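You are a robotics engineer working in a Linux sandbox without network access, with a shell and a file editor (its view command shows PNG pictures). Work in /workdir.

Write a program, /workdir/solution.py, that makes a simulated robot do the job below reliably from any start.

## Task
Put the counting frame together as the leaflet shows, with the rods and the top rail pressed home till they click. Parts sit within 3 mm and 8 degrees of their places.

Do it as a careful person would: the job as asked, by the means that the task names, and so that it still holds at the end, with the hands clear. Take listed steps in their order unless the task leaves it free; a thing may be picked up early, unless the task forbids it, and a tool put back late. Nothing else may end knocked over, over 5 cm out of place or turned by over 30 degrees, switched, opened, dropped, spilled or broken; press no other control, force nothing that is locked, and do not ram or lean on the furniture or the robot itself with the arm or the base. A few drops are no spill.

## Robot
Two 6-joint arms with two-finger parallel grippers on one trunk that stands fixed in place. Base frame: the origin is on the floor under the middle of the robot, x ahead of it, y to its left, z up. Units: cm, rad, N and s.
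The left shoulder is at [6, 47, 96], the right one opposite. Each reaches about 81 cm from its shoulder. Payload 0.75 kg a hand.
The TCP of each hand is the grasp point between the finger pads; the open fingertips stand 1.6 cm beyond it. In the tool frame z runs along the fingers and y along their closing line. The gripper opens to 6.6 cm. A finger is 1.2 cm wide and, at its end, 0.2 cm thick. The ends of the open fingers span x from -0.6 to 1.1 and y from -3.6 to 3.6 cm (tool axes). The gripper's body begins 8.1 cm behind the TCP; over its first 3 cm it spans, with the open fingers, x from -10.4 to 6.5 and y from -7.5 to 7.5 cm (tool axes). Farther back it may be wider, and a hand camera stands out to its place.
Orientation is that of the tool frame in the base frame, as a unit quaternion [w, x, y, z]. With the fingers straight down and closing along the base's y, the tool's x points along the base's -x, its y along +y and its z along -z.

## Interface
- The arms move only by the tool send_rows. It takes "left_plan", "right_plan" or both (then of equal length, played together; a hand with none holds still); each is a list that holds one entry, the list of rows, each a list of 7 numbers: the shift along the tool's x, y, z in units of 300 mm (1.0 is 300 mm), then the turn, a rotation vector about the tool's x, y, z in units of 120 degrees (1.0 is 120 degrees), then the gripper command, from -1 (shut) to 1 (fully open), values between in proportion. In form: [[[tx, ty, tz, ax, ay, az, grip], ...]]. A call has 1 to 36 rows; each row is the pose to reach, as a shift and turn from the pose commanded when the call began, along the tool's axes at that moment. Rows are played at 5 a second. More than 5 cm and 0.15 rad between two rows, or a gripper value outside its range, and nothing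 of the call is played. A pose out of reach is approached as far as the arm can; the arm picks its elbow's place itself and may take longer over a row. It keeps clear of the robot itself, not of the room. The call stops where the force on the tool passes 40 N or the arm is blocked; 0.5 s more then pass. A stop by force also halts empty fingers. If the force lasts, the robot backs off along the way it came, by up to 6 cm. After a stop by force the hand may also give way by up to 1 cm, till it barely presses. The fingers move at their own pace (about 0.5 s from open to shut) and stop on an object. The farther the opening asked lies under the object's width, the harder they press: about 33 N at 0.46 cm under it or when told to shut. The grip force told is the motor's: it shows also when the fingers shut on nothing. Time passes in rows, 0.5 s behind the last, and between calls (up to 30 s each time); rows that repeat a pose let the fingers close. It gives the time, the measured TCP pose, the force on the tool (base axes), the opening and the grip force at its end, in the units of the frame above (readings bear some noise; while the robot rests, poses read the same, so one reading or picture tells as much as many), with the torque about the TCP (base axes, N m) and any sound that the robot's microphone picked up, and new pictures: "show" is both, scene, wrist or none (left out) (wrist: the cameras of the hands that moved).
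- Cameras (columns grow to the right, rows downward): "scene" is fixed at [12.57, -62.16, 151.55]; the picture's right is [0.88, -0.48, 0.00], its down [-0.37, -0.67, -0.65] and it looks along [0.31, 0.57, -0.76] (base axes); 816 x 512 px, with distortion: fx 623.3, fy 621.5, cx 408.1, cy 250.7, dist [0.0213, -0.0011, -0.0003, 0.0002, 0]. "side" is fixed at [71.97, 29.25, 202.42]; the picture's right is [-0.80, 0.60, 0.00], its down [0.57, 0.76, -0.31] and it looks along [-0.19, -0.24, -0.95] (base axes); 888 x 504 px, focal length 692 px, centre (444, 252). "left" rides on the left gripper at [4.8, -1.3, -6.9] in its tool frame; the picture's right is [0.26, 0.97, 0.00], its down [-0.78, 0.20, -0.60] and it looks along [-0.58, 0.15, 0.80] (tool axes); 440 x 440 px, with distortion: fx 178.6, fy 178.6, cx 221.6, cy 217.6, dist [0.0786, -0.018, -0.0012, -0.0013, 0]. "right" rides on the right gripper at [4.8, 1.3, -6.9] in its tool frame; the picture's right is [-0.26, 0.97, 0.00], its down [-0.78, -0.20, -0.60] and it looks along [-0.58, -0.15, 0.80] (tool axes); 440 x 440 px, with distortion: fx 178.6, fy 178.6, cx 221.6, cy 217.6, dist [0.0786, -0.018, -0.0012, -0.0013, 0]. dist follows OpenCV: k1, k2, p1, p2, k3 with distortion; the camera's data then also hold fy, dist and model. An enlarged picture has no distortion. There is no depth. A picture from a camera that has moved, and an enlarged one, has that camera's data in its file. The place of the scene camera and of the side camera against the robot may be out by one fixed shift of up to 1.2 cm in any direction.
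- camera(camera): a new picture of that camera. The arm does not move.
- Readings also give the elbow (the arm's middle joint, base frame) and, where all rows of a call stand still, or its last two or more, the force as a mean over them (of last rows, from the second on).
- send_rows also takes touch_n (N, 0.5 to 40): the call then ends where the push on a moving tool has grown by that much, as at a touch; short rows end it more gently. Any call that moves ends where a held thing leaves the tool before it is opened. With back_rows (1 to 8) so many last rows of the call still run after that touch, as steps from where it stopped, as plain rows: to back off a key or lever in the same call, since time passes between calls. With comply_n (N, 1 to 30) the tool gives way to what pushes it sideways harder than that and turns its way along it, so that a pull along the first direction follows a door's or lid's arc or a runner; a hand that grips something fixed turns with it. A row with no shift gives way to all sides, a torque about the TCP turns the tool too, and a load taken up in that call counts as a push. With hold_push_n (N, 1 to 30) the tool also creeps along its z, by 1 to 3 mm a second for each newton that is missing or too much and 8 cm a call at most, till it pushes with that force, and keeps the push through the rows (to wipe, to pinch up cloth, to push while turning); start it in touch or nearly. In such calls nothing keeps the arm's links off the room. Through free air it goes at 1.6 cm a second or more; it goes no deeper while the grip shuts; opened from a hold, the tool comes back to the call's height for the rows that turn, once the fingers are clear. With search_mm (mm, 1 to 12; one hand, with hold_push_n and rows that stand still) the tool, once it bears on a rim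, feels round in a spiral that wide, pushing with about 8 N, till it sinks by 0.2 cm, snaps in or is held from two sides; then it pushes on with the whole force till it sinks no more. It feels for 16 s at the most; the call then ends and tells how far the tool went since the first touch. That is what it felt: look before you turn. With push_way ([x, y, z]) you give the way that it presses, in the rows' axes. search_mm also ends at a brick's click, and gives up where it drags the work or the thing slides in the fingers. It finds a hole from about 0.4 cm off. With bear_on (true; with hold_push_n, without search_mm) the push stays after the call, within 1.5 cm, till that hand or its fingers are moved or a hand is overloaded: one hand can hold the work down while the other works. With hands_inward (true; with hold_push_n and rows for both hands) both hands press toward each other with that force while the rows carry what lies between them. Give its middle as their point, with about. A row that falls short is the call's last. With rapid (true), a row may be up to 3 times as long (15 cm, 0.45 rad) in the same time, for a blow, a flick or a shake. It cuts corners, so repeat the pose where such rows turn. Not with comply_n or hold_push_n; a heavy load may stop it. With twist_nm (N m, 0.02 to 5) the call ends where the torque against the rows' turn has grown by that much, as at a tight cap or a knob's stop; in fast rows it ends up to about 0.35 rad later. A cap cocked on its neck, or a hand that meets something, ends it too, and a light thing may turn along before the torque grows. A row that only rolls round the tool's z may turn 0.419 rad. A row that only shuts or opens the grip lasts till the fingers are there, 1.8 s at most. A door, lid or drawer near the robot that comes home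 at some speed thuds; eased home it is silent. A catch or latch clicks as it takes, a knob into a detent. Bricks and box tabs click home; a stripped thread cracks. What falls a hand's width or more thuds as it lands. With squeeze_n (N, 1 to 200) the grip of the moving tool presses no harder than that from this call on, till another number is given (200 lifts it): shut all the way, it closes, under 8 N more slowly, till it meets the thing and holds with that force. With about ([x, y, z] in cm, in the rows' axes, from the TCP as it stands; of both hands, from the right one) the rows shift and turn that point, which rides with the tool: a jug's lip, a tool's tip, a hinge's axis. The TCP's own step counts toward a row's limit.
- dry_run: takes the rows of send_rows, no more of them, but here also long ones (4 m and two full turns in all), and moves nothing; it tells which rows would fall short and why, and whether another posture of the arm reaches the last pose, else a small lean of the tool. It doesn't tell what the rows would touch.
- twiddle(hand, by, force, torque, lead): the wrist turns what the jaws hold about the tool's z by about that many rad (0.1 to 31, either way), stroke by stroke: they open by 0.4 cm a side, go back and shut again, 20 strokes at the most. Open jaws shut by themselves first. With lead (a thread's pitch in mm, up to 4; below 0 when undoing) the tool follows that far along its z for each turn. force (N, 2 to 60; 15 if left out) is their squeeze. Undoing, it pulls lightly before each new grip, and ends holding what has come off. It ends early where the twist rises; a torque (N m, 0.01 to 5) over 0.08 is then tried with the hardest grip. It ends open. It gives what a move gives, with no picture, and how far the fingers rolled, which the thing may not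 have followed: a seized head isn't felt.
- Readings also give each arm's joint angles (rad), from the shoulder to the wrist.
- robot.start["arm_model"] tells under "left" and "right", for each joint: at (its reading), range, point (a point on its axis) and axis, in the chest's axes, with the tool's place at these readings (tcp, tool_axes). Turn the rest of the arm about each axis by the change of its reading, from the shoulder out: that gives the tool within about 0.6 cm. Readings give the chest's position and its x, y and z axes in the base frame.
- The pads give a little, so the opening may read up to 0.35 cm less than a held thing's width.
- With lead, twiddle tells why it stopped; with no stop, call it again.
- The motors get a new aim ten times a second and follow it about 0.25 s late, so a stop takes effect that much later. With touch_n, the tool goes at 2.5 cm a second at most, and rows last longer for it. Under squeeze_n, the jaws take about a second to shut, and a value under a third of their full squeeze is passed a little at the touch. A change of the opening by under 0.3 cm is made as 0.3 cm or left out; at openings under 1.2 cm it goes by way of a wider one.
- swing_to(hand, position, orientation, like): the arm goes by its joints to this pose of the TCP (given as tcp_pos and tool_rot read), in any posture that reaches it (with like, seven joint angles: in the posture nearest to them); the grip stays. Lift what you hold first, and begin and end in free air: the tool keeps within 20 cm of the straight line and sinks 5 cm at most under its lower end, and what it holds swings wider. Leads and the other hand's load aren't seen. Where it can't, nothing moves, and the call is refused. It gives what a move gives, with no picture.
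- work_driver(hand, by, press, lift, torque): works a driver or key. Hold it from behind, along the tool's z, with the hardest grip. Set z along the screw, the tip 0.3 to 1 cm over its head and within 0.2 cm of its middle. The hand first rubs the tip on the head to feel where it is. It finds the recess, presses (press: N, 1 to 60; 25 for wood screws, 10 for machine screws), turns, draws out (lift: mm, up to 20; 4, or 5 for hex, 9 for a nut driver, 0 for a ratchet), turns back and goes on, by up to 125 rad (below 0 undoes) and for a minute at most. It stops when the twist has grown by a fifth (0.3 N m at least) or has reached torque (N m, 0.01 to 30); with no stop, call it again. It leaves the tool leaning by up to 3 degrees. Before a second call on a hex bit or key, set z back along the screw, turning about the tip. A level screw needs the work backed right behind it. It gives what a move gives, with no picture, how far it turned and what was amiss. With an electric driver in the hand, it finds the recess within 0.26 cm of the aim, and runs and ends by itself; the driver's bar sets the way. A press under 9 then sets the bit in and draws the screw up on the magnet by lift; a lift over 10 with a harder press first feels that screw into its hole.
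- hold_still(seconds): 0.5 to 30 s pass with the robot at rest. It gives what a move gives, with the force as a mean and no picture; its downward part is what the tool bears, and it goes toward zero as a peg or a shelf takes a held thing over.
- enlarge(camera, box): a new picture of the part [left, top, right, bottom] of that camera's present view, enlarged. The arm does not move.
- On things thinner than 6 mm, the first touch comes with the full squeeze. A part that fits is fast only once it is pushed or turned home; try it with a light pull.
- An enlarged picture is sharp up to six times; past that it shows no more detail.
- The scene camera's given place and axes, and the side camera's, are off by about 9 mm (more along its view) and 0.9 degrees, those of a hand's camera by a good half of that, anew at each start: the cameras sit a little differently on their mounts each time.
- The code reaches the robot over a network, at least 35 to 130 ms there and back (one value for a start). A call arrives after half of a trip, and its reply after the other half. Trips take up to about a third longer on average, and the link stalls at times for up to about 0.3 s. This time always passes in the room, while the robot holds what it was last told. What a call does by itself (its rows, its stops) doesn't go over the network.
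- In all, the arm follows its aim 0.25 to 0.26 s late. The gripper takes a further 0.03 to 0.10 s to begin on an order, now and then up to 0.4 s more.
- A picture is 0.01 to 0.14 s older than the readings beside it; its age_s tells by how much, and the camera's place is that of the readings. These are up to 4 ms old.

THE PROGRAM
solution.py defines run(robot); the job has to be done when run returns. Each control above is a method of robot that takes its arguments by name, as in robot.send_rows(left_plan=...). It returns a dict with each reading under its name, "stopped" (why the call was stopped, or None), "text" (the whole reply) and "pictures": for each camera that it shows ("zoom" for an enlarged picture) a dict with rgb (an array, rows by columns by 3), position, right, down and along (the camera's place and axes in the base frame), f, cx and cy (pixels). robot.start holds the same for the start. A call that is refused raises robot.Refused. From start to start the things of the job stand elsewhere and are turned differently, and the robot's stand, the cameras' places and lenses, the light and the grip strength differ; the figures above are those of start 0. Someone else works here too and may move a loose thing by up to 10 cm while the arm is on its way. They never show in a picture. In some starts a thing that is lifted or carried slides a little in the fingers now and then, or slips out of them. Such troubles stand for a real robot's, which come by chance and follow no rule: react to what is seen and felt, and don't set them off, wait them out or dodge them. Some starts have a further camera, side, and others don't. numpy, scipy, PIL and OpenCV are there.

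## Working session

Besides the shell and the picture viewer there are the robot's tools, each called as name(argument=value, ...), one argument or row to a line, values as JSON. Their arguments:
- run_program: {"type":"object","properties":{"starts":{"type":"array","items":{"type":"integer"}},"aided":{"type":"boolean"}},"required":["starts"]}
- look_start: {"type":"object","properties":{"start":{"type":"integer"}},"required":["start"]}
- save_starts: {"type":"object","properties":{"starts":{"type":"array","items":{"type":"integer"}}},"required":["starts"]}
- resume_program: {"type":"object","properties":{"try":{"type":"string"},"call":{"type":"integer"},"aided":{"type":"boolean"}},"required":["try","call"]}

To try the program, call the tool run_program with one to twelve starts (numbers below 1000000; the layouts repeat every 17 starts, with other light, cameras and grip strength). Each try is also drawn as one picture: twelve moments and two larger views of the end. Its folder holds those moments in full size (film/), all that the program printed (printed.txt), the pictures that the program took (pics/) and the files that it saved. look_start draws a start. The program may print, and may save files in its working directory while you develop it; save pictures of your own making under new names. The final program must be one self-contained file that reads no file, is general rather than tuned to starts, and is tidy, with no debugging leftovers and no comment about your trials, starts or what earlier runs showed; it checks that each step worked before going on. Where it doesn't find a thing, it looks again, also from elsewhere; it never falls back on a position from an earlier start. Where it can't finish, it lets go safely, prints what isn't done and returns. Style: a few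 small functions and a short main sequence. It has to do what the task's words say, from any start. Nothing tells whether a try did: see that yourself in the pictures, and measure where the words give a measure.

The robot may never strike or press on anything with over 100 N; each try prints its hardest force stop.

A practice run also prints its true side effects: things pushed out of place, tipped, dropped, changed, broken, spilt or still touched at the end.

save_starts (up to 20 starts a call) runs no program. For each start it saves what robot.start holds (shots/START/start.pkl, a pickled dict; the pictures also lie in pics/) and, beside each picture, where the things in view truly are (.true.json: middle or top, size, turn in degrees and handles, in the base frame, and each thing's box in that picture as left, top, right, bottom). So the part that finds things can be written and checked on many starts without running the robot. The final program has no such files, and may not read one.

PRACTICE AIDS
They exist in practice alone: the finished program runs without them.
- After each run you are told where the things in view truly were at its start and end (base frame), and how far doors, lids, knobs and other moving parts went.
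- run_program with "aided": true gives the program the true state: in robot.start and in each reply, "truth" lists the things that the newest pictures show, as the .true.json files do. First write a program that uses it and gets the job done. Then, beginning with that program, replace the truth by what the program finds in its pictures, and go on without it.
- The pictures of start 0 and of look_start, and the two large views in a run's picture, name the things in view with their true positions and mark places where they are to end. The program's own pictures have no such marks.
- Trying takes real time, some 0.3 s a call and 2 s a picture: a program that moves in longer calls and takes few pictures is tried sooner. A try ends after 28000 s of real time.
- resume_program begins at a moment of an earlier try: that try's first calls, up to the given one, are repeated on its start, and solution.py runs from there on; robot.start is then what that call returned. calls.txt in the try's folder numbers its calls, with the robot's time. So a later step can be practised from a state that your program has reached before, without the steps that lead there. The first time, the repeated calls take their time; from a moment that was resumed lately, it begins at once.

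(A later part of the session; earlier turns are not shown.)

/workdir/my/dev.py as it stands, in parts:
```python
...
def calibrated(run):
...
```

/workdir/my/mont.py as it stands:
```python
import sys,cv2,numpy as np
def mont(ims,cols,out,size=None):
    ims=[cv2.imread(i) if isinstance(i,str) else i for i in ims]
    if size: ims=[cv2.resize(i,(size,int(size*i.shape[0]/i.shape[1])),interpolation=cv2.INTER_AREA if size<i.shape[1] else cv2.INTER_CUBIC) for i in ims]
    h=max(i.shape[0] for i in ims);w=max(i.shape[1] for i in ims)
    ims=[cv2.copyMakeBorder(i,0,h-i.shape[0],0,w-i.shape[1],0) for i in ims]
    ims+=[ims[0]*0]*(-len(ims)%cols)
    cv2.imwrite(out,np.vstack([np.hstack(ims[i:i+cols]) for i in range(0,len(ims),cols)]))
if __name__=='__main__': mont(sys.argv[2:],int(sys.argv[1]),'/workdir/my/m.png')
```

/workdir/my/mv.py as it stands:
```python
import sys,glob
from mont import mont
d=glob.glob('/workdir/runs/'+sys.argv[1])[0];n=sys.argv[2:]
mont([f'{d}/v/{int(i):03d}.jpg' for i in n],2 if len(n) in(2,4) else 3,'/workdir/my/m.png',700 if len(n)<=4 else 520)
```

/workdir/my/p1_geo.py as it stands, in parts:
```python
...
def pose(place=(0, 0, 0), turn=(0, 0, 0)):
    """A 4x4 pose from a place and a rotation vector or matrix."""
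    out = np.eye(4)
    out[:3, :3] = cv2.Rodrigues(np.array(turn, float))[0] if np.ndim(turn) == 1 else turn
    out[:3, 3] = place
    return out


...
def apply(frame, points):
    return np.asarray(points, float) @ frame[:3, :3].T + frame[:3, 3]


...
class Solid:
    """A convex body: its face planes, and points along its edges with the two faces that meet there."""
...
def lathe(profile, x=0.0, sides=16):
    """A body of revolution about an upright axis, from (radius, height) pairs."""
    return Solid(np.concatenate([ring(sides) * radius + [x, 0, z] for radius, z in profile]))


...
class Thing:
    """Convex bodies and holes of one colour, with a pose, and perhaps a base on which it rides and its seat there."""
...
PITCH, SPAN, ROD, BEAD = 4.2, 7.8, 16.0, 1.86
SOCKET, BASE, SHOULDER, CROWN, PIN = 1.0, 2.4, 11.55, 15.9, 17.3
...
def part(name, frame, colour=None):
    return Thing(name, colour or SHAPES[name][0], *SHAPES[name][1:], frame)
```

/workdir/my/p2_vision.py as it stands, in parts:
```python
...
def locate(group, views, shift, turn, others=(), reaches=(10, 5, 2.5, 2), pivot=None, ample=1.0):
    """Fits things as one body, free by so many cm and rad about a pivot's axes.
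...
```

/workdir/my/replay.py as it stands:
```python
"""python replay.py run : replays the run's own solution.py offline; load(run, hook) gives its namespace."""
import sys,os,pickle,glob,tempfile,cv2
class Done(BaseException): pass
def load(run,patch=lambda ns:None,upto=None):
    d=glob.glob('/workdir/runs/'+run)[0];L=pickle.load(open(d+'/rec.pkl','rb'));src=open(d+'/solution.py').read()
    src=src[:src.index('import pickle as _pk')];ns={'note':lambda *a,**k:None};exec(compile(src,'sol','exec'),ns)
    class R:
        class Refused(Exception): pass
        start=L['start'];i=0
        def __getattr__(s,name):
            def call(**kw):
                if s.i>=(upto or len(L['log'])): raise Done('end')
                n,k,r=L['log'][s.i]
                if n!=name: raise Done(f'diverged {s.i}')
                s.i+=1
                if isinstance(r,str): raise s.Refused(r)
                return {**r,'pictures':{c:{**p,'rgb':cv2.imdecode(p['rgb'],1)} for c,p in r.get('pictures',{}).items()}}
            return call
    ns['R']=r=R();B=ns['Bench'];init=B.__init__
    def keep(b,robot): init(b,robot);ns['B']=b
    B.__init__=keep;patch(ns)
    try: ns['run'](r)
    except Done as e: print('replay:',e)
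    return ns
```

run_program(
  starts=[1,2,3,5],
  aided=true,
)

```text
start 1: the program ran to its end; ended at 675 s after 414 calls; force stops 0; side effects: soroban bead11 is still touched; picture: runs/017_start1/film.png
truly, at the start (base frame, cm): counting frame stand middle [49.4, -5.9, 81.6], turned -86.0 degrees; yellow counting bead middle [37.1, 25.4, 73.9], turned 15.0 degrees; yellow counting bead middle [33.0, -25.3, 73.9], turned 111.0 degrees; yellow counting bead middle [64.3, 19.4, 73.9], turned 50.0 degrees; yellow counting bead middle [29.6, 10.2, 73.9], turned -60.0 degrees; red counting bead middle [39.7, 16.7, 73.9], turned -24.0 degrees; yellow counting bead middle [32.6, -18.4, 73.9], turned -11.0 degrees; yellow counting bead middle [29.5, 19.8, 73.9], turned 155.0 degrees; yellow counting bead middle [38.6, 10.2, 73.9], turned -6.0 degrees; green counting bead middle [37.3, -31.6, 73.9], turned 174.0 degrees; red counting bead middle [29.3, -32.2, 73.9], turned 132.0 degrees; yellow counting bead middle [50.4, 27.1, 73.9], turned -31.0 degrees; yellow counting bead middle [57.6, 19.4, 73.9], turned -169.0 degrees; yellow counting bead middle [50.1, -36.8, 73.9], turned 9.0 degrees; yellow counting bead middle [43.4, -20.7, 73.9], turned 15.0 degrees; red counting bead middle [51.1, 11.6, 73.9], turned 0.0 degrees
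truly, at the end (base frame, cm): counting frame stand middle [49.3, -5.8, 81.6], turned -85.0 degrees; yellow counting bead middle [37.1, 25.4, 73.9], turned 15.0 degrees; yellow counting bead middle [48.9, -1.7, 76.3], turned 130.0 degrees; yellow counting bead middle [64.3, 19.4, 73.9], turned 50.0 degrees; yellow counting bead middle [49.0, -1.7, 78.2], turned -67.0 degrees; red counting bead middle [39.7, 16.7, 73.9], turned -24.0 degrees; yellow counting bead middle [49.3, -5.8, 76.3], turned 9.0 degrees; yellow counting bead middle [21.8, 42.0, 106.2], turned -115.0 degrees; yellow counting bead middle [49.7, -10.0, 76.3], turned 18.0 degrees; green counting bead middle [37.3, -31.6, 73.9], turned 174.0 degrees; red counting bead middle [29.3, -32.2, 73.9], turned 132.0 degrees; yellow counting bead middle [50.4, 27.1, 73.9], turned -31.0 degrees; yellow counting bead middle [57.6, 19.4, 73.9], turned -169.0 degrees; yellow counting bead middle [50.1, -36.8, 73.9], turned 9.0 degrees; yellow counting bead middle [43.4, -20.7, 73.9], turned 15.0 degrees; red counting bead middle [51.1, 11.6, 73.9], turned 0.0 degrees
Trying again: the bead isn't where it was
Trying again: the bead can't be put in place as it is held
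Trying again: the bead can't be put in place as it is held
Trying again: the bead can't be put in place as it is held
Trying again: the bead can't be put in place as it is held
Not done: yellow bead, yellow bead, yellow bead, yellow bead, yellow bead, yellow bead, green bead, yellow bead, beam, red bead, red bead, red bead, rail

start 2: the program ran to its end; ended at 957 s after 600 calls; force stops 0; side effects: soroban bead00 is still touched; picture: runs/017_start2/film.png
truly, at the start (base frame, cm): counting frame stand middle [51.6, -4.9, 81.6], turned -100.0 degrees; yellow counting bead middle [53.4, 26.2, 73.9], turned -57.0 degrees; yellow counting bead middle [41.6, -25.5, 73.9], turned 0.0 degrees; yellow counting bead middle [44.1, 22.9, 73.9], turned -23.0 degrees; yellow counting bead middle [57.1, 16.6, 73.9], turned 127.0 degrees; red counting bead middle [48.3, 10.1, 73.9], turned -86.0 degrees; yellow counting bead middle [52.8, -36.4, 73.9], turned 131.0 degrees; yellow counting bead middle [37.1, 21.2, 73.9], turned -145.0 degrees; yellow counting bead middle [39.1, 11.9, 73.9], turned -14.0 degrees; green counting bead middle [34.1, -27.8, 73.9], turned -145.0 degrees; red counting bead middle [40.3, -15.6, 73.9], turned 64.0 degrees; yellow counting bead middle [50.3, 16.5, 73.9], turned -9.0 degrees; yellow counting bead middle [30.1, 15.9, 73.9], turned 0.0 degrees; yellow counting bead middle [59.8, -32.7, 73.9], turned -173.0 degrees; yellow counting bead middle [35.7, -36.5, 73.9], turned 166.0 degrees; red counting bead middle [57.2, 9.9, 73.9], turned -96.0 degrees
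truly, at the end (base frame, cm): counting frame stand middle [51.2, -4.9, 81.6], turned -99.0 degrees; yellow counting bead middle [21.4, -42.3, 105.8], turned -139.0 degrees; yellow counting bead middle [51.3, -4.9, 76.3], turned 19.0 degrees; yellow counting bead middle [51.2, -4.9, 80.1], turned -59.0 degrees; yellow counting bead middle [57.1, 16.6, 73.9], turned 127.0 degrees; red counting bead middle [48.3, 10.1, 73.9], turned -86.0 degrees; yellow counting bead middle [50.6, -9.1, 78.2], turned -95.0 degrees; yellow counting bead middle [51.9, -0.7, 80.1], turned 138.0 degrees; yellow counting bead middle [51.2, -4.9, 78.2], turned -5.0 degrees; green counting bead middle [34.1, -27.8, 73.9], turned -145.0 degrees; red counting bead middle [40.3, -15.6, 73.9], turned 64.0 degrees; yellow counting bead middle [50.3, 16.5, 73.9], turned -9.0 degrees; yellow counting bead middle [51.9, -0.8, 78.2], turned -35.0 degrees; yellow counting bead middle [50.6, -9.1, 76.3], turned -86.0 degrees; yellow counting bead middle [51.9, -0.8, 76.3], turned -154.0 degrees; red counting bead middle [57.2, 9.9, 73.9], turned -96.0 degrees
Trying again: the bead doesn't go on
Trying again: the bead doesn't go on
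Trying again: the stand can't be found
Trying again: the stand can't be found
Trying again: the stand can't be found
Not done: yellow bead, yellow bead, green bead, yellow bead, beam, red bead, red bead, red bead, rail

start 3: the program ran to its end; ended at 1552 s after 928 calls; force stops 0; side effects: soroban bead13 is still touched; picture: runs/017_start3/film.png
truly, at the start (base frame, cm): counting frame stand middle [57.0, -9.3, 81.6], turned -85.0 degrees; yellow counting bead middle [54.5, 6.4, 73.9], turned -58.0 degrees; yellow counting bead middle [36.8, -35.5, 73.9], turned 107.0 degrees; yellow counting bead middle [38.7, 8.7, 73.9], turned -124.0 degrees; yellow counting bead middle [45.2, 6.9, 73.9], turned 40.0 degrees; red counting bead middle [54.6, 13.3, 73.9], turned -9.0 degrees; yellow counting bead middle [52.1, -31.5, 73.9], turned -89.0 degrees; yellow counting bead middle [65.1, 18.7, 73.9], turned -31.0 degrees; yellow counting bead middle [38.3, 18.2, 73.9], turned -169.0 degrees; green counting bead middle [61.5, -41.6, 73.9], turned -28.0 degrees; red counting bead middle [45.0, -32.5, 73.9], turned -136.0 degrees; yellow counting bead middle [55.0, 20.4, 73.9], turned -153.0 degrees; yellow counting bead middle [47.5, 19.4, 73.9], turned -169.0 degrees; yellow counting bead middle [37.4, -21.5, 73.9], turned 99.0 degrees; yellow counting bead middle [45.7, -23.6, 73.9], turned 116.0 degrees; red counting bead middle [61.0, 9.6, 73.9], turned -160.0 degrees
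truly, at the end (base frame, cm): counting frame stand middle [57.0, -9.3, 81.6], turned -86.0 degrees; yellow counting bead middle [56.7, -5.0, 82.0], turned -117.0 degrees; yellow counting bead middle [56.7, -5.1, 76.3], turned 126.0 degrees; yellow counting bead middle [57.0, -9.3, 78.2], turned -119.0 degrees; yellow counting bead middle [57.3, -13.5, 78.2], turned 64.0 degrees; red counting bead middle [54.6, 13.3, 73.9], turned -9.0 degrees; yellow counting bead middle [56.7, -5.1, 78.2], turned -68.0 degrees; yellow counting bead middle [65.1, 18.7, 73.9], turned -31.0 degrees; yellow counting bead middle [56.7, -5.1, 80.1], turned -172.0 degrees; green counting bead middle [20.7, -42.2, 106.3], turned 18.0 degrees; red counting bead middle [45.0, -32.5, 73.9], turned -136.0 degrees; yellow counting bead middle [57.3, -13.5, 80.1], turned 165.0 degrees; yellow counting bead middle [57.0, -9.2, 80.1], turned 180.0 degrees; yellow counting bead middle [57.0, -9.3, 76.3], turned 109.0 degrees; yellow counting bead middle [57.3, -13.5, 76.3], turned 175.0 degrees; red counting bead middle [61.0, 9.6, 73.9], turned -160.0 degrees
Trying again: the bead doesn't go on
Trying again: the stand can't be found
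Trying again: the bead doesn't go on
Trying again: the bead doesn't go on
Trying again: the bead doesn't go on
Trying again: the bead doesn't go on
Not done: green bead, yellow bead, beam, red bead, red bead, red bead, rail

start 5: the program ran to its end; ended at 758 s after 450 calls; force stops 0; side effects: soroban bead10 is still touched; picture: runs/017_start5/film.png
truly, at the start (base frame, cm): counting frame stand middle [57.6, -6.2, 81.6], turned -77.0 degrees; yellow counting bead middle [46.3, 3.0, 73.9], turned -1.0 degrees; yellow counting bead middle [52.7, -33.7, 73.9], turned -43.0 degrees; yellow counting bead middle [59.7, 11.2, 73.9], turned 85.0 degrees; yellow counting bead middle [56.1, 18.7, 73.9], turned -68.0 degrees; red counting bead middle [49.2, 25.2, 73.9], turned 18.0 degrees; yellow counting bead middle [43.4, -23.9, 73.9], turned -28.0 degrees; yellow counting bead middle [40.3, 25.8, 73.9], turned 124.0 degrees; yellow counting bead middle [47.3, 9.1, 73.9], turned 74.0 degrees; green counting bead middle [49.6, -23.7, 73.9], turned 76.0 degrees; red counting bead middle [36.9, -31.9, 73.9], turned -134.0 degrees; yellow counting bead middle [63.8, 23.0, 73.9], turned 155.0 degrees; yellow counting bead middle [37.7, 8.9, 73.9], turned -5.0 degrees; yellow counting bead middle [44.1, -31.7, 73.9], turned 66.0 degrees; yellow counting bead middle [36.7, -20.4, 73.9], turned -71.0 degrees; red counting bead middle [40.6, 14.7, 73.9], turned 103.0 degrees
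truly, at the end (base frame, cm): counting frame stand middle [57.6, -6.1, 81.6], turned -77.0 degrees; yellow counting bead middle [46.3, 3.0, 73.9], turned -1.0 degrees; yellow counting bead middle [54.1, -24.4, 73.9], turned -45.0 degrees; yellow counting bead middle [59.7, 11.2, 73.9], turned 85.0 degrees; yellow counting bead middle [56.1, 18.7, 73.9], turned -68.0 degrees; red counting bead middle [49.2, 25.2, 73.9], turned 18.0 degrees; yellow counting bead middle [21.4, -42.4, 106.3], turned -49.0 degrees; yellow counting bead middle [40.3, 25.8, 73.9], turned 124.0 degrees; yellow counting bead middle [47.3, 9.1, 73.9], turned 74.0 degrees; green counting bead middle [49.6, -23.7, 73.9], turned 76.0 degrees; red counting bead middle [36.9, -31.9, 73.9], turned -134.0 degrees; yellow counting bead middle [63.8, 23.0, 73.9], turned 155.0 degrees; yellow counting bead middle [37.7, 8.9, 73.9], turned -5.0 degrees; yellow counting bead middle [57.6, -6.1, 76.3], turned 121.0 degrees; yellow counting bead middle [56.8, -2.0, 76.3], turned -119.0 degrees; red counting bead middle [40.6, 14.7, 73.9], turned 103.0 degrees
Trying again: the bead doesn't go on
Trying again: the stand can't be found
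Trying again: the bead doesn't go on
Trying again: the bead doesn't go on
Not done: yellow bead, yellow bead, yellow bead, yellow bead, yellow bead, yellow bead, yellow bead, yellow bead, green bead, yellow bead, beam, red bead, red bead, red bead, rail
```

```bash
cd /workdir/runs; for s in 1 2 3 5; do echo == $s; grep -E "MISSED|BLOCKED|FOUND stand|STOP|REFUSED" 017_start$s/log.txt | cut -c1-70 | tr '\n' ';' | sed 's/MISSED the//g'; echo; done; echo; n=$(grep -n -m1 "can't be put" 017_start1/log.txt | cut -d: -f1); sed -n "$((n-12)),$((n))p" 017_start1/log.txt | cut -c1-150;  for s in 5 2; do n=$(grep -n -m1 "BLOCKED" 017_start$s/log.txt | cut -d: -f1); echo; sed -n "$((n-19)),$((n+10))p" 017_start$s/log.txt | cut -c1-150; done
```

```text
== 1
[32] FOUND stand 0.22;[84] BLOCKED;[207]  bead isn't where it was;[239] FOUND stand 0.44;[266] BLOCKED;[322]  bead can't be put in place as it is held;[353] FOUND stand 0.4;[353]  bead can't be put in place as it is held;[383] FOUND stand 0.38;[383]  bead can't be put in place as it is held;[413] FOUND stand 0.38;[413]  bead can't be put in place as it is held;
== 2
[33] FOUND stand 0.47;[174] BLOCKED;[182] BLOCKED;[190] BLOCKED;[198] BLOCKED;[199]  bead doesn't go on;[230] FOUND stand 0.45;[482] BLOCKED;[490] BLOCKED;[498] BLOCKED;[506] BLOCKED;[507]  bead doesn't go on;[539] FOUND stand 0.13;[539]  stand can't be found;[569] FOUND stand 0.14;[569]  stand can't be found;[599] FOUND stand 0.2;[599]  stand can't be found;
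== 3
[32] FOUND stand 0.47;[249] BLOCKED;[361] BLOCKED;[513] BLOCKED;[523] BLOCKED;[531] BLOCKED;[545] BLOCKED;[546]  bead doesn't go on;[578] FOUND stand 0.17;[578]  stand can't be found;[608] FOUND stand 0.42;[619] BLOCKED;[633] BLOCKED;[644] BLOCKED;[686] BLOCKED;[694] BLOCKED;[702] BLOCKED;[711] BLOCKED;[712]  bead doesn't go on;[743] FOUND stand 0.42;[753] BLOCKED;[762] BLOCKED;[771] BLOCKED;[784] BLOCKED;[785]  bead doesn't go on;[816] FOUND stand 0.42;[825] BLOCKED;[833] BLOCKED;[845] BLOCKED;[854] BLOCKED;[855]  bead doesn't go on;[886] FOUND stand 0.42;[896] BLOCKED;[904] BLOCKED;[913] BLOCKED;[925] BLOCKED;[926]  bead doesn't go on;
== 5
[32] FOUND stand 0.49;[51] BLOCKED;[96] BLOCKED;[102] BLOCKED;[247] BLOCKED;[255] BLOCKED;[266] BLOCKED;[275] BLOCKED;[276]  bead doesn't go on;[307] FOUND stand 0.18;[307]  stand can't be found;[337] FOUND stand 0.46;[348] BLOCKED;[358] BLOCKED;[367] BLOCKED;[375] BLOCKED;[376]  bead doesn't go on;[407] FOUND stand 0.47;[420] BLOCKED;[428] BLOCKED;[437] BLOCKED;[447] BLOCKED;[448]  bead doesn't go on;

[310] sight stand 0.86 [0.05 0.03 0.06] v81
[310]   absent 0.17
[310] INSPECT bead 0.81 [ 0.01 -0.03  0.07] v82
[310] PLAN bead yellow 0.76
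[310]   with left 0.76 [29.03 19.65 74.14] pitch 35 az -88 -49
[314] sight bead 0.7 [ 0.04  0.12 -0.08] v83
[315] come_down [ 0.27 -0.11  0.2 ]
[316] come_down [ 0.04 -0.03  0.02]
[317] sight bead 0.67 [0.01 0.01 0.02] v84
[318] at grasp [ 0.03  0.02 -0.02  0.    0.    0.  ]
[322] held bead 0.75 [ 0.01 -0.05 -0.07 -0.   -0.01 -0.  ] 3.43 v85
[322] carry -inf
[322] MISSED the bead can't be put in place as it is held

[32] survey 22 72.92 [57.64 -5.46 72.92]
[32] PLAN rod None 0.86
[32]   with right 0.86 [ 62.1  -30.42  73.51] pitch 40 az -3 39
[35] sight holder 0.78 [-0.05 -0.02 -0.05] v1
[36] come_down [-0.    0.01 -0.1 ]
[37] sight rod 0.76 [-0.04  0.04  0.03] v2
[38] at grasp [-0.01  0.12 -0.   -0.   -0.    0.01]
[41] held rod 0.8 [-0.05 -0.01 -0.08  0.    0.02 -0.  ] 0.63 v3
[41] carry 1.0
[44] held rod 0.89 [-0.02  0.   -0.01  0.    0.    0.  ] 0.63 v4
[44] sight stand 0.87 [-0.02 -0.06 -0.08] v5
[45] come_down [ 0.07 -0.12 -0.34]
[46] come_down [-0.08 -0.07 -0.14]
[47] held rod 0.86 [-0.01 -0.    0.   -0.    0.    0.  ] 0.63 v6
[47] sight stand 0.89 [-0.02 -0.01  0.  ] v7
[48] come_down [-0.13 -0.07 -0.05]
[49] come_down [-0.06 -0.08 -0.17]
[50] come_down [0.05 0.02 0.13]
[51] lowered 0.6 [ 0.38 -0.02  0.7   0.   -0.01 -0.  ] [-0.5  0.8  7.8]
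[51] BLOCKED
[52] lowered 2.7 [ 0.21 -0.03  0.17  0.01 -0.   -0.  ] [10.8  9.7 -5.3]
[53] held rod 0.84 [ 0.03 -0.   -0.01 -0.01  0.02  0.01] 0.66 v8
[53] sight stand 0.87 [0.01 0.03 0.02] v9
[54] come_down [0.02 0.03 0.03]
[55] held rod 0.85 [-0.03 -0.01 -0.   -0.    0.    0.  ] 0.66 v10
[55] sight stand 0.86 [-0.02 -0.02 -0.08] v11
[56] come_down [0.17 0.07 0.1 ]
[57] come_down [-0.14 -0.02  0.01]
[58] come_down [-0.07  0.02 -0.11]
[59] lowered 0.6 [-0.07  0.05 -0.1   0.01  0.   -0.  ] [-0.3  0.4  4.8]

[149] press 16 [ 0.05 -0.21  0.03] [ 0.39 -0.06 -0.97] [-1.5 -0.7 19.5]
[151] PLAN bead yellow 0.93
[151]   with right 0.93 [ 35.89 -36.36  74.31] pitch 35 az -16 49
[155] sight bead 0.81 [-0.05 -0.11  0.06] v31
[156] come_down [0.33 0.22 0.16]
[157] come_down [ 0.13 -0.01  0.07]
[158] sight bead 0.81 [-0.03 -0.02  0.04] v32
[159] at grasp [-0.11  0.15  0.06 -0.   -0.    0.  ]
[163] held bead 0.74 [ 0.17  0.02 -0.06  0.01 -0.   -0.  ] 3.46 v33
[163] carry 1.0
[167] held bead 0.66 [ 0.   -0.    0.01  0.    0.    0.  ] 3.46 v34
[167] sight stand 0.88 [0.06 0.11 0.03] v35
[168] come_down [-0.06 -0.02 -0.36]
[169] come_down [-0.03 -0.07 -0.17]
[170] come_down [ 0.02  0.01 -0.03]
[172] held bead 0.68 [ 0.  0.  0. -0.  0.  0.] 3.46 v36
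[172] sight stand 0.88 [ 0.05 -0.02  0.  ] v37
[173] come_down [-0.05  0.05 -0.04]
[174] lowered 0.73 [ 0.11 -0.01  0.35 -0.   -0.01  0.  ] [3.7 2.6 8.3]
[174] BLOCKED
[175] lowered 2.83 [ 0.04  0.18  0.26 -0.   -0.    0.01] [ 0.   0.1 -7.3]
[177] held bead 0.69 [-0.   -0.    0.    0.    0.01 -0.  ] 3.46 v38
[177] sight stand 0.86 [-0.09  0.07 -0.01] v39
[178] come_down [-0.04  0.08 -0.11]
[180] held bead 0.68 [ 0. -0. -0.  0.  0.  0.] 3.46 v40
[180] sight stand 0.87 [ 0.05 -0.06 -0.01] v41
[181] come_down [-0.04  0.05 -0.02]
[182] lowered 0.73 [ 0.04  0.05  0.34 -0.   -0.    0.  ] [-1.  -1.8  7.2]
[182] BLOCKED
[183] lowered 2.83 [ 0.04  0.15  0.32 -0.   -0.    0.01] [ 0.1  0.8 -6.9]
```

```bash
cd /workdir/runs; for s in 1 2 3 5; do echo == $s; awk '/  with/{w=$3" az"$NF" p"$(NF-3)} /lowered 0.73|lowered 0.6 /{gsub(/[\[\]]/," "); printf "%s %s | %s %s z=%s F=%s,%s,%s\n",$1,w,$4,$5,$6,$10,$11,$12}' 017_start$s/log.txt | head -24; done; cd ../my; python mv.py 017_start2 37 36 41 40
```

```text
== 1
49 right az30 p40 | 0.02 -0.13 z=-0.04 F=2.,3.4,4.7
84 right az22 p40 | 0.41 -0.06 z=0.62 F=1.4,2.6,8.4
90 right az22 p40 | 0.08 -0.1 z=0.04 F=1.,2.9,3.7
126 right az-2 p40 | 0.04 -0.04 z=-0.09 F=2.,3.4,4.3
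165 right az63 p35 | 0.03 -0.04 z=0.24 F=3.2,2.4,7.6
194 right az63 p35 | -0.05 -0.06 z=-0.02 F=2.5,2.5,6.
266 right az78 p35 | 0.02 -0.12 z=0.26 F=1.5,1.5,7.5
274 right az78 p35 | -0.02 -0.02 z=-0.06 F=2.1,1.3,5.6
303 right az63 p35 | -0.05 0.01 z=-0.08 F=2.7,3.1,5.8
== 2
51 right az56 p40 | 0.02 0.02 z=0.07 F=2.5,1.,4.8
93 right az16 p40 | 0.09 -0.11 z=-0.02 F=1.9,1.7,4.8
131 right az-15 p40 | 0.01 -0.03 z=-0.04 F=-0.5,1.,3.8
174 right az49 p35 | 0.11 -0.01 z=0.35 F=3.7,2.6,8.3
182 right az49 p35 | 0.04 0.05 z=0.34 F=-1.,-1.8,7.2
190 right az49 p35 | 0.08 -0.02 z=0.33 F=-1.9,-2.8,7.3
198 right az49 p35 | 0.13 0.05 z=0.36 F=1.5,-0.1,7.4
240 right az49 p35 | -0.06 0.02 z=-0.11 F=-1.1,-2.1,3.1
267 right az49 p35 | -0.09 -0.05 z=-0.09 F=1.6,2.2,4.5
295 right az65 p35 | -0.06 -0.02 z=0.1 F=1.7,0.8,4.9
324 right az49 p35 | -0.04 0.01 z=-0.11 F=3.3,3.,4.4
352 right az49 p35 | -0.03 -0.02 z=-0.01 F=2.1,1.1,3.9
380 right az65 p35 | -0.01 -0.04 z=0.23 F=2.5,1.6,8.2
409 left az-87 p45 | -0.01 0. z=0.13 F=3.9,-3.3,5.4
438 left az-87 p50 | 0.01 0.05 z=0.01 F=2.9,-2.6,4.8
482 right az65 p35 | 0.09 0.01 z=0.3 F=2.1,0.1,7.3
490 right az65 p35 | 0.05 -0.02 z=0.31 F=2.4,-0.1,8.1
498 right az65 p35 | 0.12 0.03 z=0.43 F=2.4,-0.8,8.8
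506 right az65 p35 | 0.08 -0.05 z=0.31 F=2.4,0.5,7.9
== 3
50 right az39 p40 | -0.07 -0.01 z=-0.06 F=1.7,1.4,4.2
87 right az31 p40 | 0.11 -0.07 z=0.19 F=1.6,1.6,4.3
123 right az-1 p40 | -0.1 0.02 z=0. F=1.8,1.2,4.8
162 right az63 p35 | -0.08 0.07 z=-0.03 F=3.8,1.7,3.2
192 right az63 p35 | -0.06 0.08 z=-0.06 F=2.8,1.2,5.
221 right az79 p35 | 0. -0.01 z=0.02 F=1.4,1.6,5.4
249 right az63 p35 | 0.1 0.1 z=0.33 F=4.3,2.5,9.4
259 right az63 p35 | 0.02 0.09 z=-0.11 F=3.2,0.8,3.7
288 right az63 p35 | 0.1 -0.04 z=0.19 F=1.6,1.9,8.
317 right az79 p35 | -0.04 0. z=0.05 F=2.5,0.9,4.8
361 right az63 p35 | 0.22 -0.04 z=0.36 F=3.5,1.3,8.3
373 right az63 p35 | -0.01 0.13 z=-0.17 F=4.4,2.,5.4
417 right az63 p35 | 0.01 0.05 z=-0.01 F=2.7,1.3,4.9
465 right az79 p35 | -0.07 0.02 z=0.07 F=2.4,1.6,5.3
513 right az63 p35 | 0.09 0.01 z=0.41 F=3.9,2.3,7.8
523 right az63 p35 | 0.11 0.05 z=0.37 F=6.9,4.3,8.4
531 right az63 p35 | 0.21 0.02 z=0.54 F=2.4,0.1,7.1
545 right az63 p35 | 0.13 0.07 z=0.41 F=4.9,1.6,7.
619 right az63 p35 | 0.06 0.08 z=0.36 F=4.6,1.6,8.1
633 right az63 p35 | 0.12 -0.04 z=0.44 F=0.6,-0.6,6.5
644 right az63 p35 | 0.18 -0.1 z=0.52 F=2.2,0.2,8.
655 right az63 p35 | 0.02 0.13 z=0.02 F=2.5,0.,5.9
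686 right az79 p45 | 0.12 -0.09 z=0.5 F=4.6,0.6,8.9
694 right az79 p45 | 0.2 -0.11 z=0.61 F=12.1,4.5,11.5
== 5
51 right az39 p40 | 0.38 -0.02 z=0.7 F=-0.5,0.8,7.8
59 right az39 p40 | -0.07 0.05 z=-0.1 F=-0.3,0.4,4.8
96 right az39 p40 | 0.41 -0.08 z=0.7 F=-4.9,-3.6,7.1
102 right az39 p40 | 0.33 0.08 z=0.71 F=1.4,-0.3,8.
109 right az39 p40 | -0.09 0.12 z=0.01 F=2.,1.4,4.9
148 right az7 p40 | 0.07 -0.09 z=-0.05 F=-1.7,-1.3,3.5
186 right az55 p40 | -0.01 0.1 z=0.02 F=1.8,2.,4.5
217 right az55 p35 | -0.02 0.09 z=0.02 F=2.8,0.4,4.4
247 right az87 p45 | 0.21 -0.08 z=0.6 F=8.4,1.4,11.5
255 right az87 p45 | 0.22 -0.17 z=0.59 F=5.2,-1.,8.6
266 right az87 p45 | 0.08 -0.11 z=0.59 F=-2.6,-3.1,6.7
275 right az87 p45 | 0.12 -0.03 z=0.41 F=6.8,0.8,8.7
348 right az87 p45 | 0.07 0. z=0.47 F=-0.9,-2.2,7.1
358 right az87 p45 | 0.09 -0.05 z=0.45 F=5.1,0.,8.1
367 right az87 p45 | 0.17 -0.02 z=0.67 F=-0.7,-0.5,6.7
375 right az87 p45 | 0.1 -0.03 z=0.47 F=8.3,1.2,9.2
420 right az87 p45 | 0.1 -0.08 z=0.51 F=1.9,-0.8,7.9
428 right az87 p45 | 0.19 -0.06 z=0.55 F=10.6,2.1,9.6
437 right az87 p45 | 0.13 -0. z=0.55 F=5.5,0.,8.9
447 right az87 p45 | 0.1 0.01 z=0.58 F=5.3,-0.4,7.7
```

View /workdir/my/m.png

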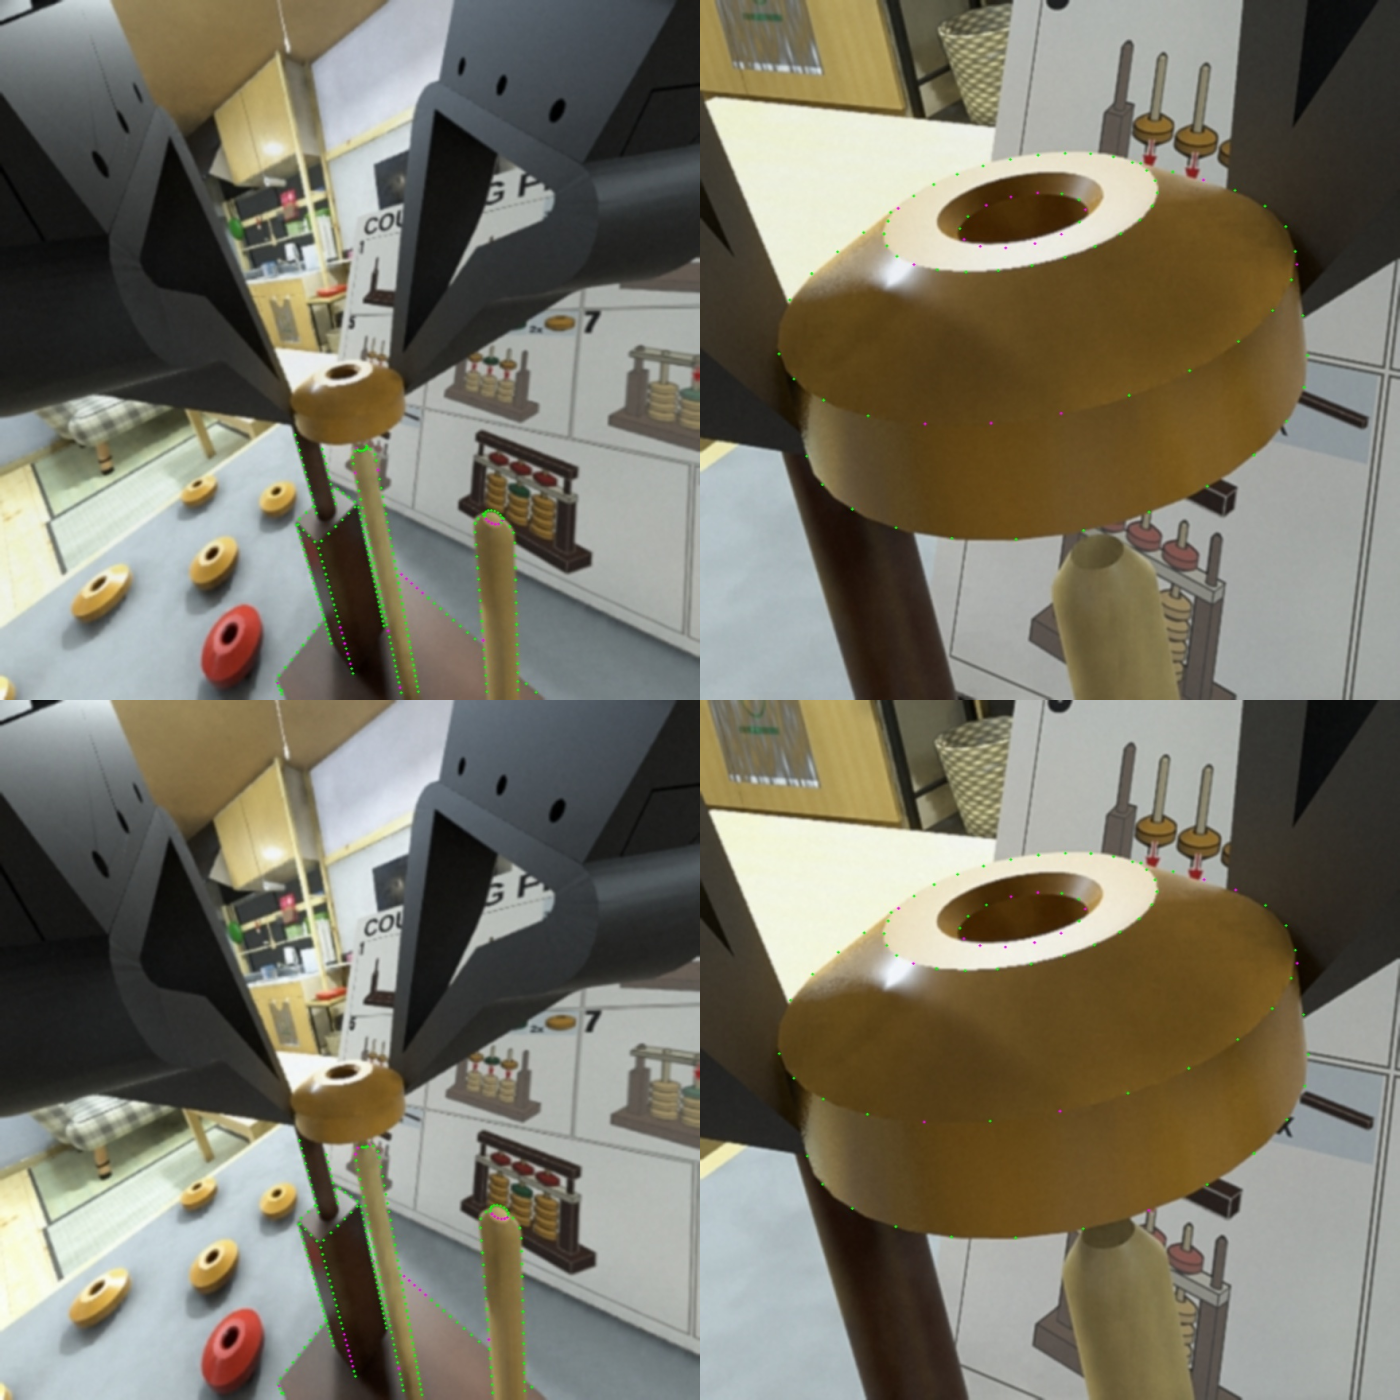

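```bash
cd /workdir/my; cat > grab.py <<'E'
"""grab.py run: records the bench at each line_up's end -> /tmp/grab_run.pkl"""
from replay import *
out=[]
def patch(ns):
    lu,lo=ns['line_up'],ns['lower']
    def line_up(b,arm,seat,h):
        i0=ns['R'].i;lu(b,arm,seat,h)
        out.append(dict(i0=i0,i1=ns['R'].i,side=arm.side,in_hand=arm.in_hand,seat=seat,held=b.things.index(arm.held),q=arm.q,things=[(t.name,t.colour,t.pose,t.seat) for t in b.things]))
    def lower(*a):
        z=lo(*a);out[-1].setdefault('z',z);return z
    ns['line_up'],ns['lower']=line_up,lower
load(sys.argv[1],patch,int(sys.argv[2]))
pickle.dump(out,open(f'/tmp/grab_{sys.argv[1]}.pkl','wb'))
E
(python grab.py 017_start2 508; python grab.py 017_start1 311) > /dev/null & (python grab.py 017_start3 546; python grab.py 017_start5 277) >/dev/null; wait
cat > t_tip.py <<'E'
from dev import *
for run in sys.argv[1:]:
    R,arms,V,tz,_=calibrated(run);print(run)
    for g in pickle.load(open(f'/tmp/grab_{run}.pkl','rb')):
        T=[part(n,p,c) for n,c,p,s in g['things']];held=T[g['held']]
        if held.name!='bead': continue
        group=[T[0]]+[t for t,x in zip(T,g['things']) if x[3] is not None];P0=[t.pose for t in group]
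        vs=[v for i,v in sorted(V.items()) if g['i0']<i<=g['i1']];plain=[v for v in vs if not v.enlarged]
        seat=T[0].pose@g['seat'];tipS=np.r_[g['seat'][:2,3],SOCKET+ROD];tip0=apply(T[0].pose,tipS)
        def rel(p): return seat[:3,:3].T@(p-tip0)
        def reset():
            for t,p in zip(group,P0): t.pose=p
        others=[t for t in T if t is not held]
        for v in vs: v.tips.solids=list(v.tips.solids[:2])+[Solid(apply(g['in_hand'],held.solids[0].corners))]
        locate(group,plain[-1:],.3,.02,others,(6,3,2,2));a=rel(apply(T[0].pose,tipS));tilt=seat[:3,:3].T@T[0].pose[:3,2];reset()
        locate(group,plain,.3,.02,others,(6,3,2,2));b=rel(apply(T[0].pose,tipS));reset()
        tp=Thing('tip','wood',[lathe([(.405,-2),(.405,-.42),(.18,0)])],frame=pose(tip0));tp.edges=tp.edges[tp.edges[:,0,2]>-1.99]
        oth=[t for t in others if t.name!='rod']
        m=locate([tp],vs,.3,0,oth,(16,8,4,2,2));c=rel(tp.place)
        print(g['i1'],'z %.2f'%g['z'],'free',a.round(2),tilt[:2].round(3),'2v',b.round(2),'tip',c.round(2),'%.2f'%m)
E
python t_tip.py 017_start2 017_start5 > /tmp/a.txt & python t_tip.py 017_start3 017_start1; wait; cat /tmp/a.txt
```

```text
017_start3
161 z -0.03 free [-0.03  0.02 -0.01] [-0.006  0.003] 2v [-0.04  0.05  0.01] tip [ 0.04  0.02 -0.03] 0.40
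191 z -0.06 free [-0.02  0.02 -0.05] [-0.005  0.004] 2v [-0.01  0.02 -0.05] tip [ 0.05  0.01 -0.11] 0.35
220 z 0.02 free [-0.04  0.02  0.02] [-0.005  0.004] 2v [-0.03  0.02  0.02] tip [ 0.03  0.01 -0.03] 0.42
248 z 0.33 free [-0.05  0.02  0.  ] [-0.006  0.002] 2v [-0.03  0.02 -0.01] tip [-0.02  0.02  0.01] 0.37
258 z -0.11 free [-0.05  0.02 -0.04] [-0.006  0.003] 2v [-0.03  0.03 -0.05] tip [ 0.07  0.01 -0.09] 0.40
287 z 0.19 free [-0.02  0.02 -0.07] [-0.006  0.004] 2v [-0.01  0.02 -0.08] tip [-0.08  0.03  0.02] 0.39
316 z 0.05 free [-0.04  0.02  0.01] [-0.006  0.003] 2v [-0.01  0.01  0.01] tip [-0.02  0.01  0.09] 0.43
360 z 0.36 free [-0.06  0.03 -0.  ] [-0.006  0.004] 2v [-0.05  0.03  0.  ] tip [-0.11  0.05  0.02] 0.38
372 z -0.17 free [-0.05  0.03 -0.  ] [-0.006  0.003] 2v [-0.07  0.03 -0.01] tip [-0.38  0.09  0.23] 0.41
416 z -0.01 free [-0.02  0.03 -0.07] [-0.006  0.004] 2v [-0.01  0.02 -0.06] tip [-0.14  0.03  0.02] 0.37
464 z 0.07 free [-0.06  0.03  0.05] [-0.008  0.004] 2v [-0.07  0.03  0.04] tip [-0.06  0.03  0.  ] 0.35
512 z 0.41 free [-0.06  0.03 -0.03] [-0.007  0.004] 2v [-0.06  0.04 -0.05] tip [-0.02  0.04 -0.09] 0.44
522 z 0.37 free [-0.07  0.04  0.  ] [-0.008  0.004] 2v [-0.07  0.03 -0.  ] tip [-0.03  0.04 -0.01] 0.43
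530 z 0.54 free [-0.05  0.03 -0.05] [-0.008  0.005] 2v [-0.06  0.03 -0.05] tip [ 0.08  0.02 -0.15] 0.40
544 z 0.41 free [-0.06  0.03 -0.04] [-0.008  0.005] 2v [-0.06  0.04 -0.06] tip [-0.1   0.05 -0.01] 0.38
017_start1
164 z 0.24 free [ 0.01 -0.01 -0.02] [-0.003 -0.001] 2v [ 0.    0.   -0.02] tip [ 0.02 -0.01 -0.07] 0.45
193 z -0.02 free [ 0.   -0.01 -0.  ] [-0.    -0.001] 2v [ 0.02 -0.01 -0.04] tip [-0.03 -0.    0.04] 0.38
265 z 0.26 free [ 0.02 -0.02 -0.06] [-0.004 -0.003] 2v [ 0.01 -0.03 -0.03] tip [ 0.16 -0.05 -0.22] 0.38
273 z -0.06 free [ 0.01 -0.02 -0.05] [-0.004 -0.004] 2v [ 0.02 -0.01 -0.  ] tip [ 0.04 -0.01 -0.  ] 0.46
302 z -0.08 free [ 0.   -0.01 -0.01] [-0.002 -0.001] 2v [ 0.01 -0.01 -0.01] tip [ 0.06 -0.01 -0.09] 0.47
017_start2
173 z 0.35 free [-0.06  0.06  0.03] [-0.003  0.007] 2v [-0.06  0.07  0.04] tip [-0.06  0.06  0.07] 0.34
181 z 0.34 free [-0.08  0.07  0.06] [-0.003  0.008] 2v [-0.09  0.1   0.1 ] tip [-0.04  0.07  0.09] 0.32
189 z 0.33 free [-0.07  0.06  0.06] [-0.004  0.007] 2v [-0.06  0.08  0.06] tip [-0.07  0.06  0.04] 0.34
197 z 0.36 free [-0.07  0.06  0.06] [-0.003  0.007] 2v [-0.08  0.09  0.06] tip [-0.1   0.07  0.05] 0.35
239 z -0.11 free [-0.04  0.05  0.03] [-0.004  0.007] 2v [-0.04  0.06  0.04] tip [-0.    0.05  0.03] 0.33
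266 z -0.09 free [-0.03  0.05 -0.01] [-0.002  0.008] 2v [-0.02  0.05  0.02] tip [ 0.02  0.03 -0.01] 0.47
294 z 0.10 free [-0.04  0.05  0.05] [0.    0.009] 2v [-0.05  0.06  0.06] tip [ 0.07  0.02 -0.03] 0.46
323 z -0.11 free [-0.05  0.05  0.05] [-0.001  0.007] 2v [-0.08  0.08  0.07] tip [-0.    0.05  0.04] 0.33
351 z -0.01 free [-0.02  0.04  0.  ] [-0.003  0.007] 2v [-0.02  0.05  0.04] tip [0.   0.03 0.03] 0.43
379 z 0.23 free [-0.03  0.04  0.04] [-0.001  0.008] 2v [-0.04  0.03  0.02] tip [ 0.04  0.03 -0.03] 0.41
408 z 0.13 free [-0.02 -0.01  0.01] [-0.003 -0.003] 2v [-0.01 -0.01  0.01] tip [-0.08 -0.03  0.04] 0.32
437 z 0.01 free [ 0.01 -0.01 -0.01] [-0.001 -0.003] 2v [ 0.03  0.   -0.01] tip [-0.11 -0.03  0.04] 0.28
481 z 0.30 free [-0.04  0.04  0.03] [-0.003  0.007] 2v [-0.04  0.05  0.05] tip [ 0.15  0.01 -0.1 ] 0.42
489 z 0.31 free [-0.05  0.05  0.04] [-0.003  0.008] 2v [-0.05  0.07  0.05] tip [ 0.08  0.03 -0.04] 0.36
497 z 0.43 free [-0.05  0.04  0.04] [-0.003  0.007] 2v [-0.07  0.08  0.06] tip [-0.18  0.07  0.14] 0.41
505 z 0.31 free [-0.05  0.05  0.04] [-0.002  0.008] 2v [-0.06  0.08  0.07] tip [-0.1   0.06  0.09] 0.36
017_start5
185 z 0.02 free [ 0.01 -0.01 -0.  ] [-0.    -0.001] 2v [ 0.02 -0.    0.  ] tip [ 0.06 -0.02 -0.02] 0.49
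216 z 0.02 free [-0.   -0.01 -0.  ] [-0.001 -0.001] 2v [ 0.01 -0.02 -0.01] tip [ 0.06 -0.02 -0.09] 0.40
246 z 0.60 free [-0.01 -0.01  0.  ] [-0.002 -0.003] 2v [-0.01 -0.01  0.01] tip [ 0.01 -0.01 -0.01] 0.34
254 z 0.59 free [-0.02 -0.01  0.01] [-0.002 -0.003] 2v [-0.02 -0.01 -0.  ] tip [ 0.44 -0.05 -0.09] 0.28
265 z 0.59 free [-0.02 -0.01  0.01] [-0.002 -0.003] 2v [-0.01 -0.01 -0.02] tip [ 0.14 -0.03  0.08] 0.31
274 z 0.41 free [-0.01 -0.01  0.01] [-0.002 -0.003] 2v [-0.02  0.01  0.01] tip [-0.08  0.01  0.03] 0.35
```

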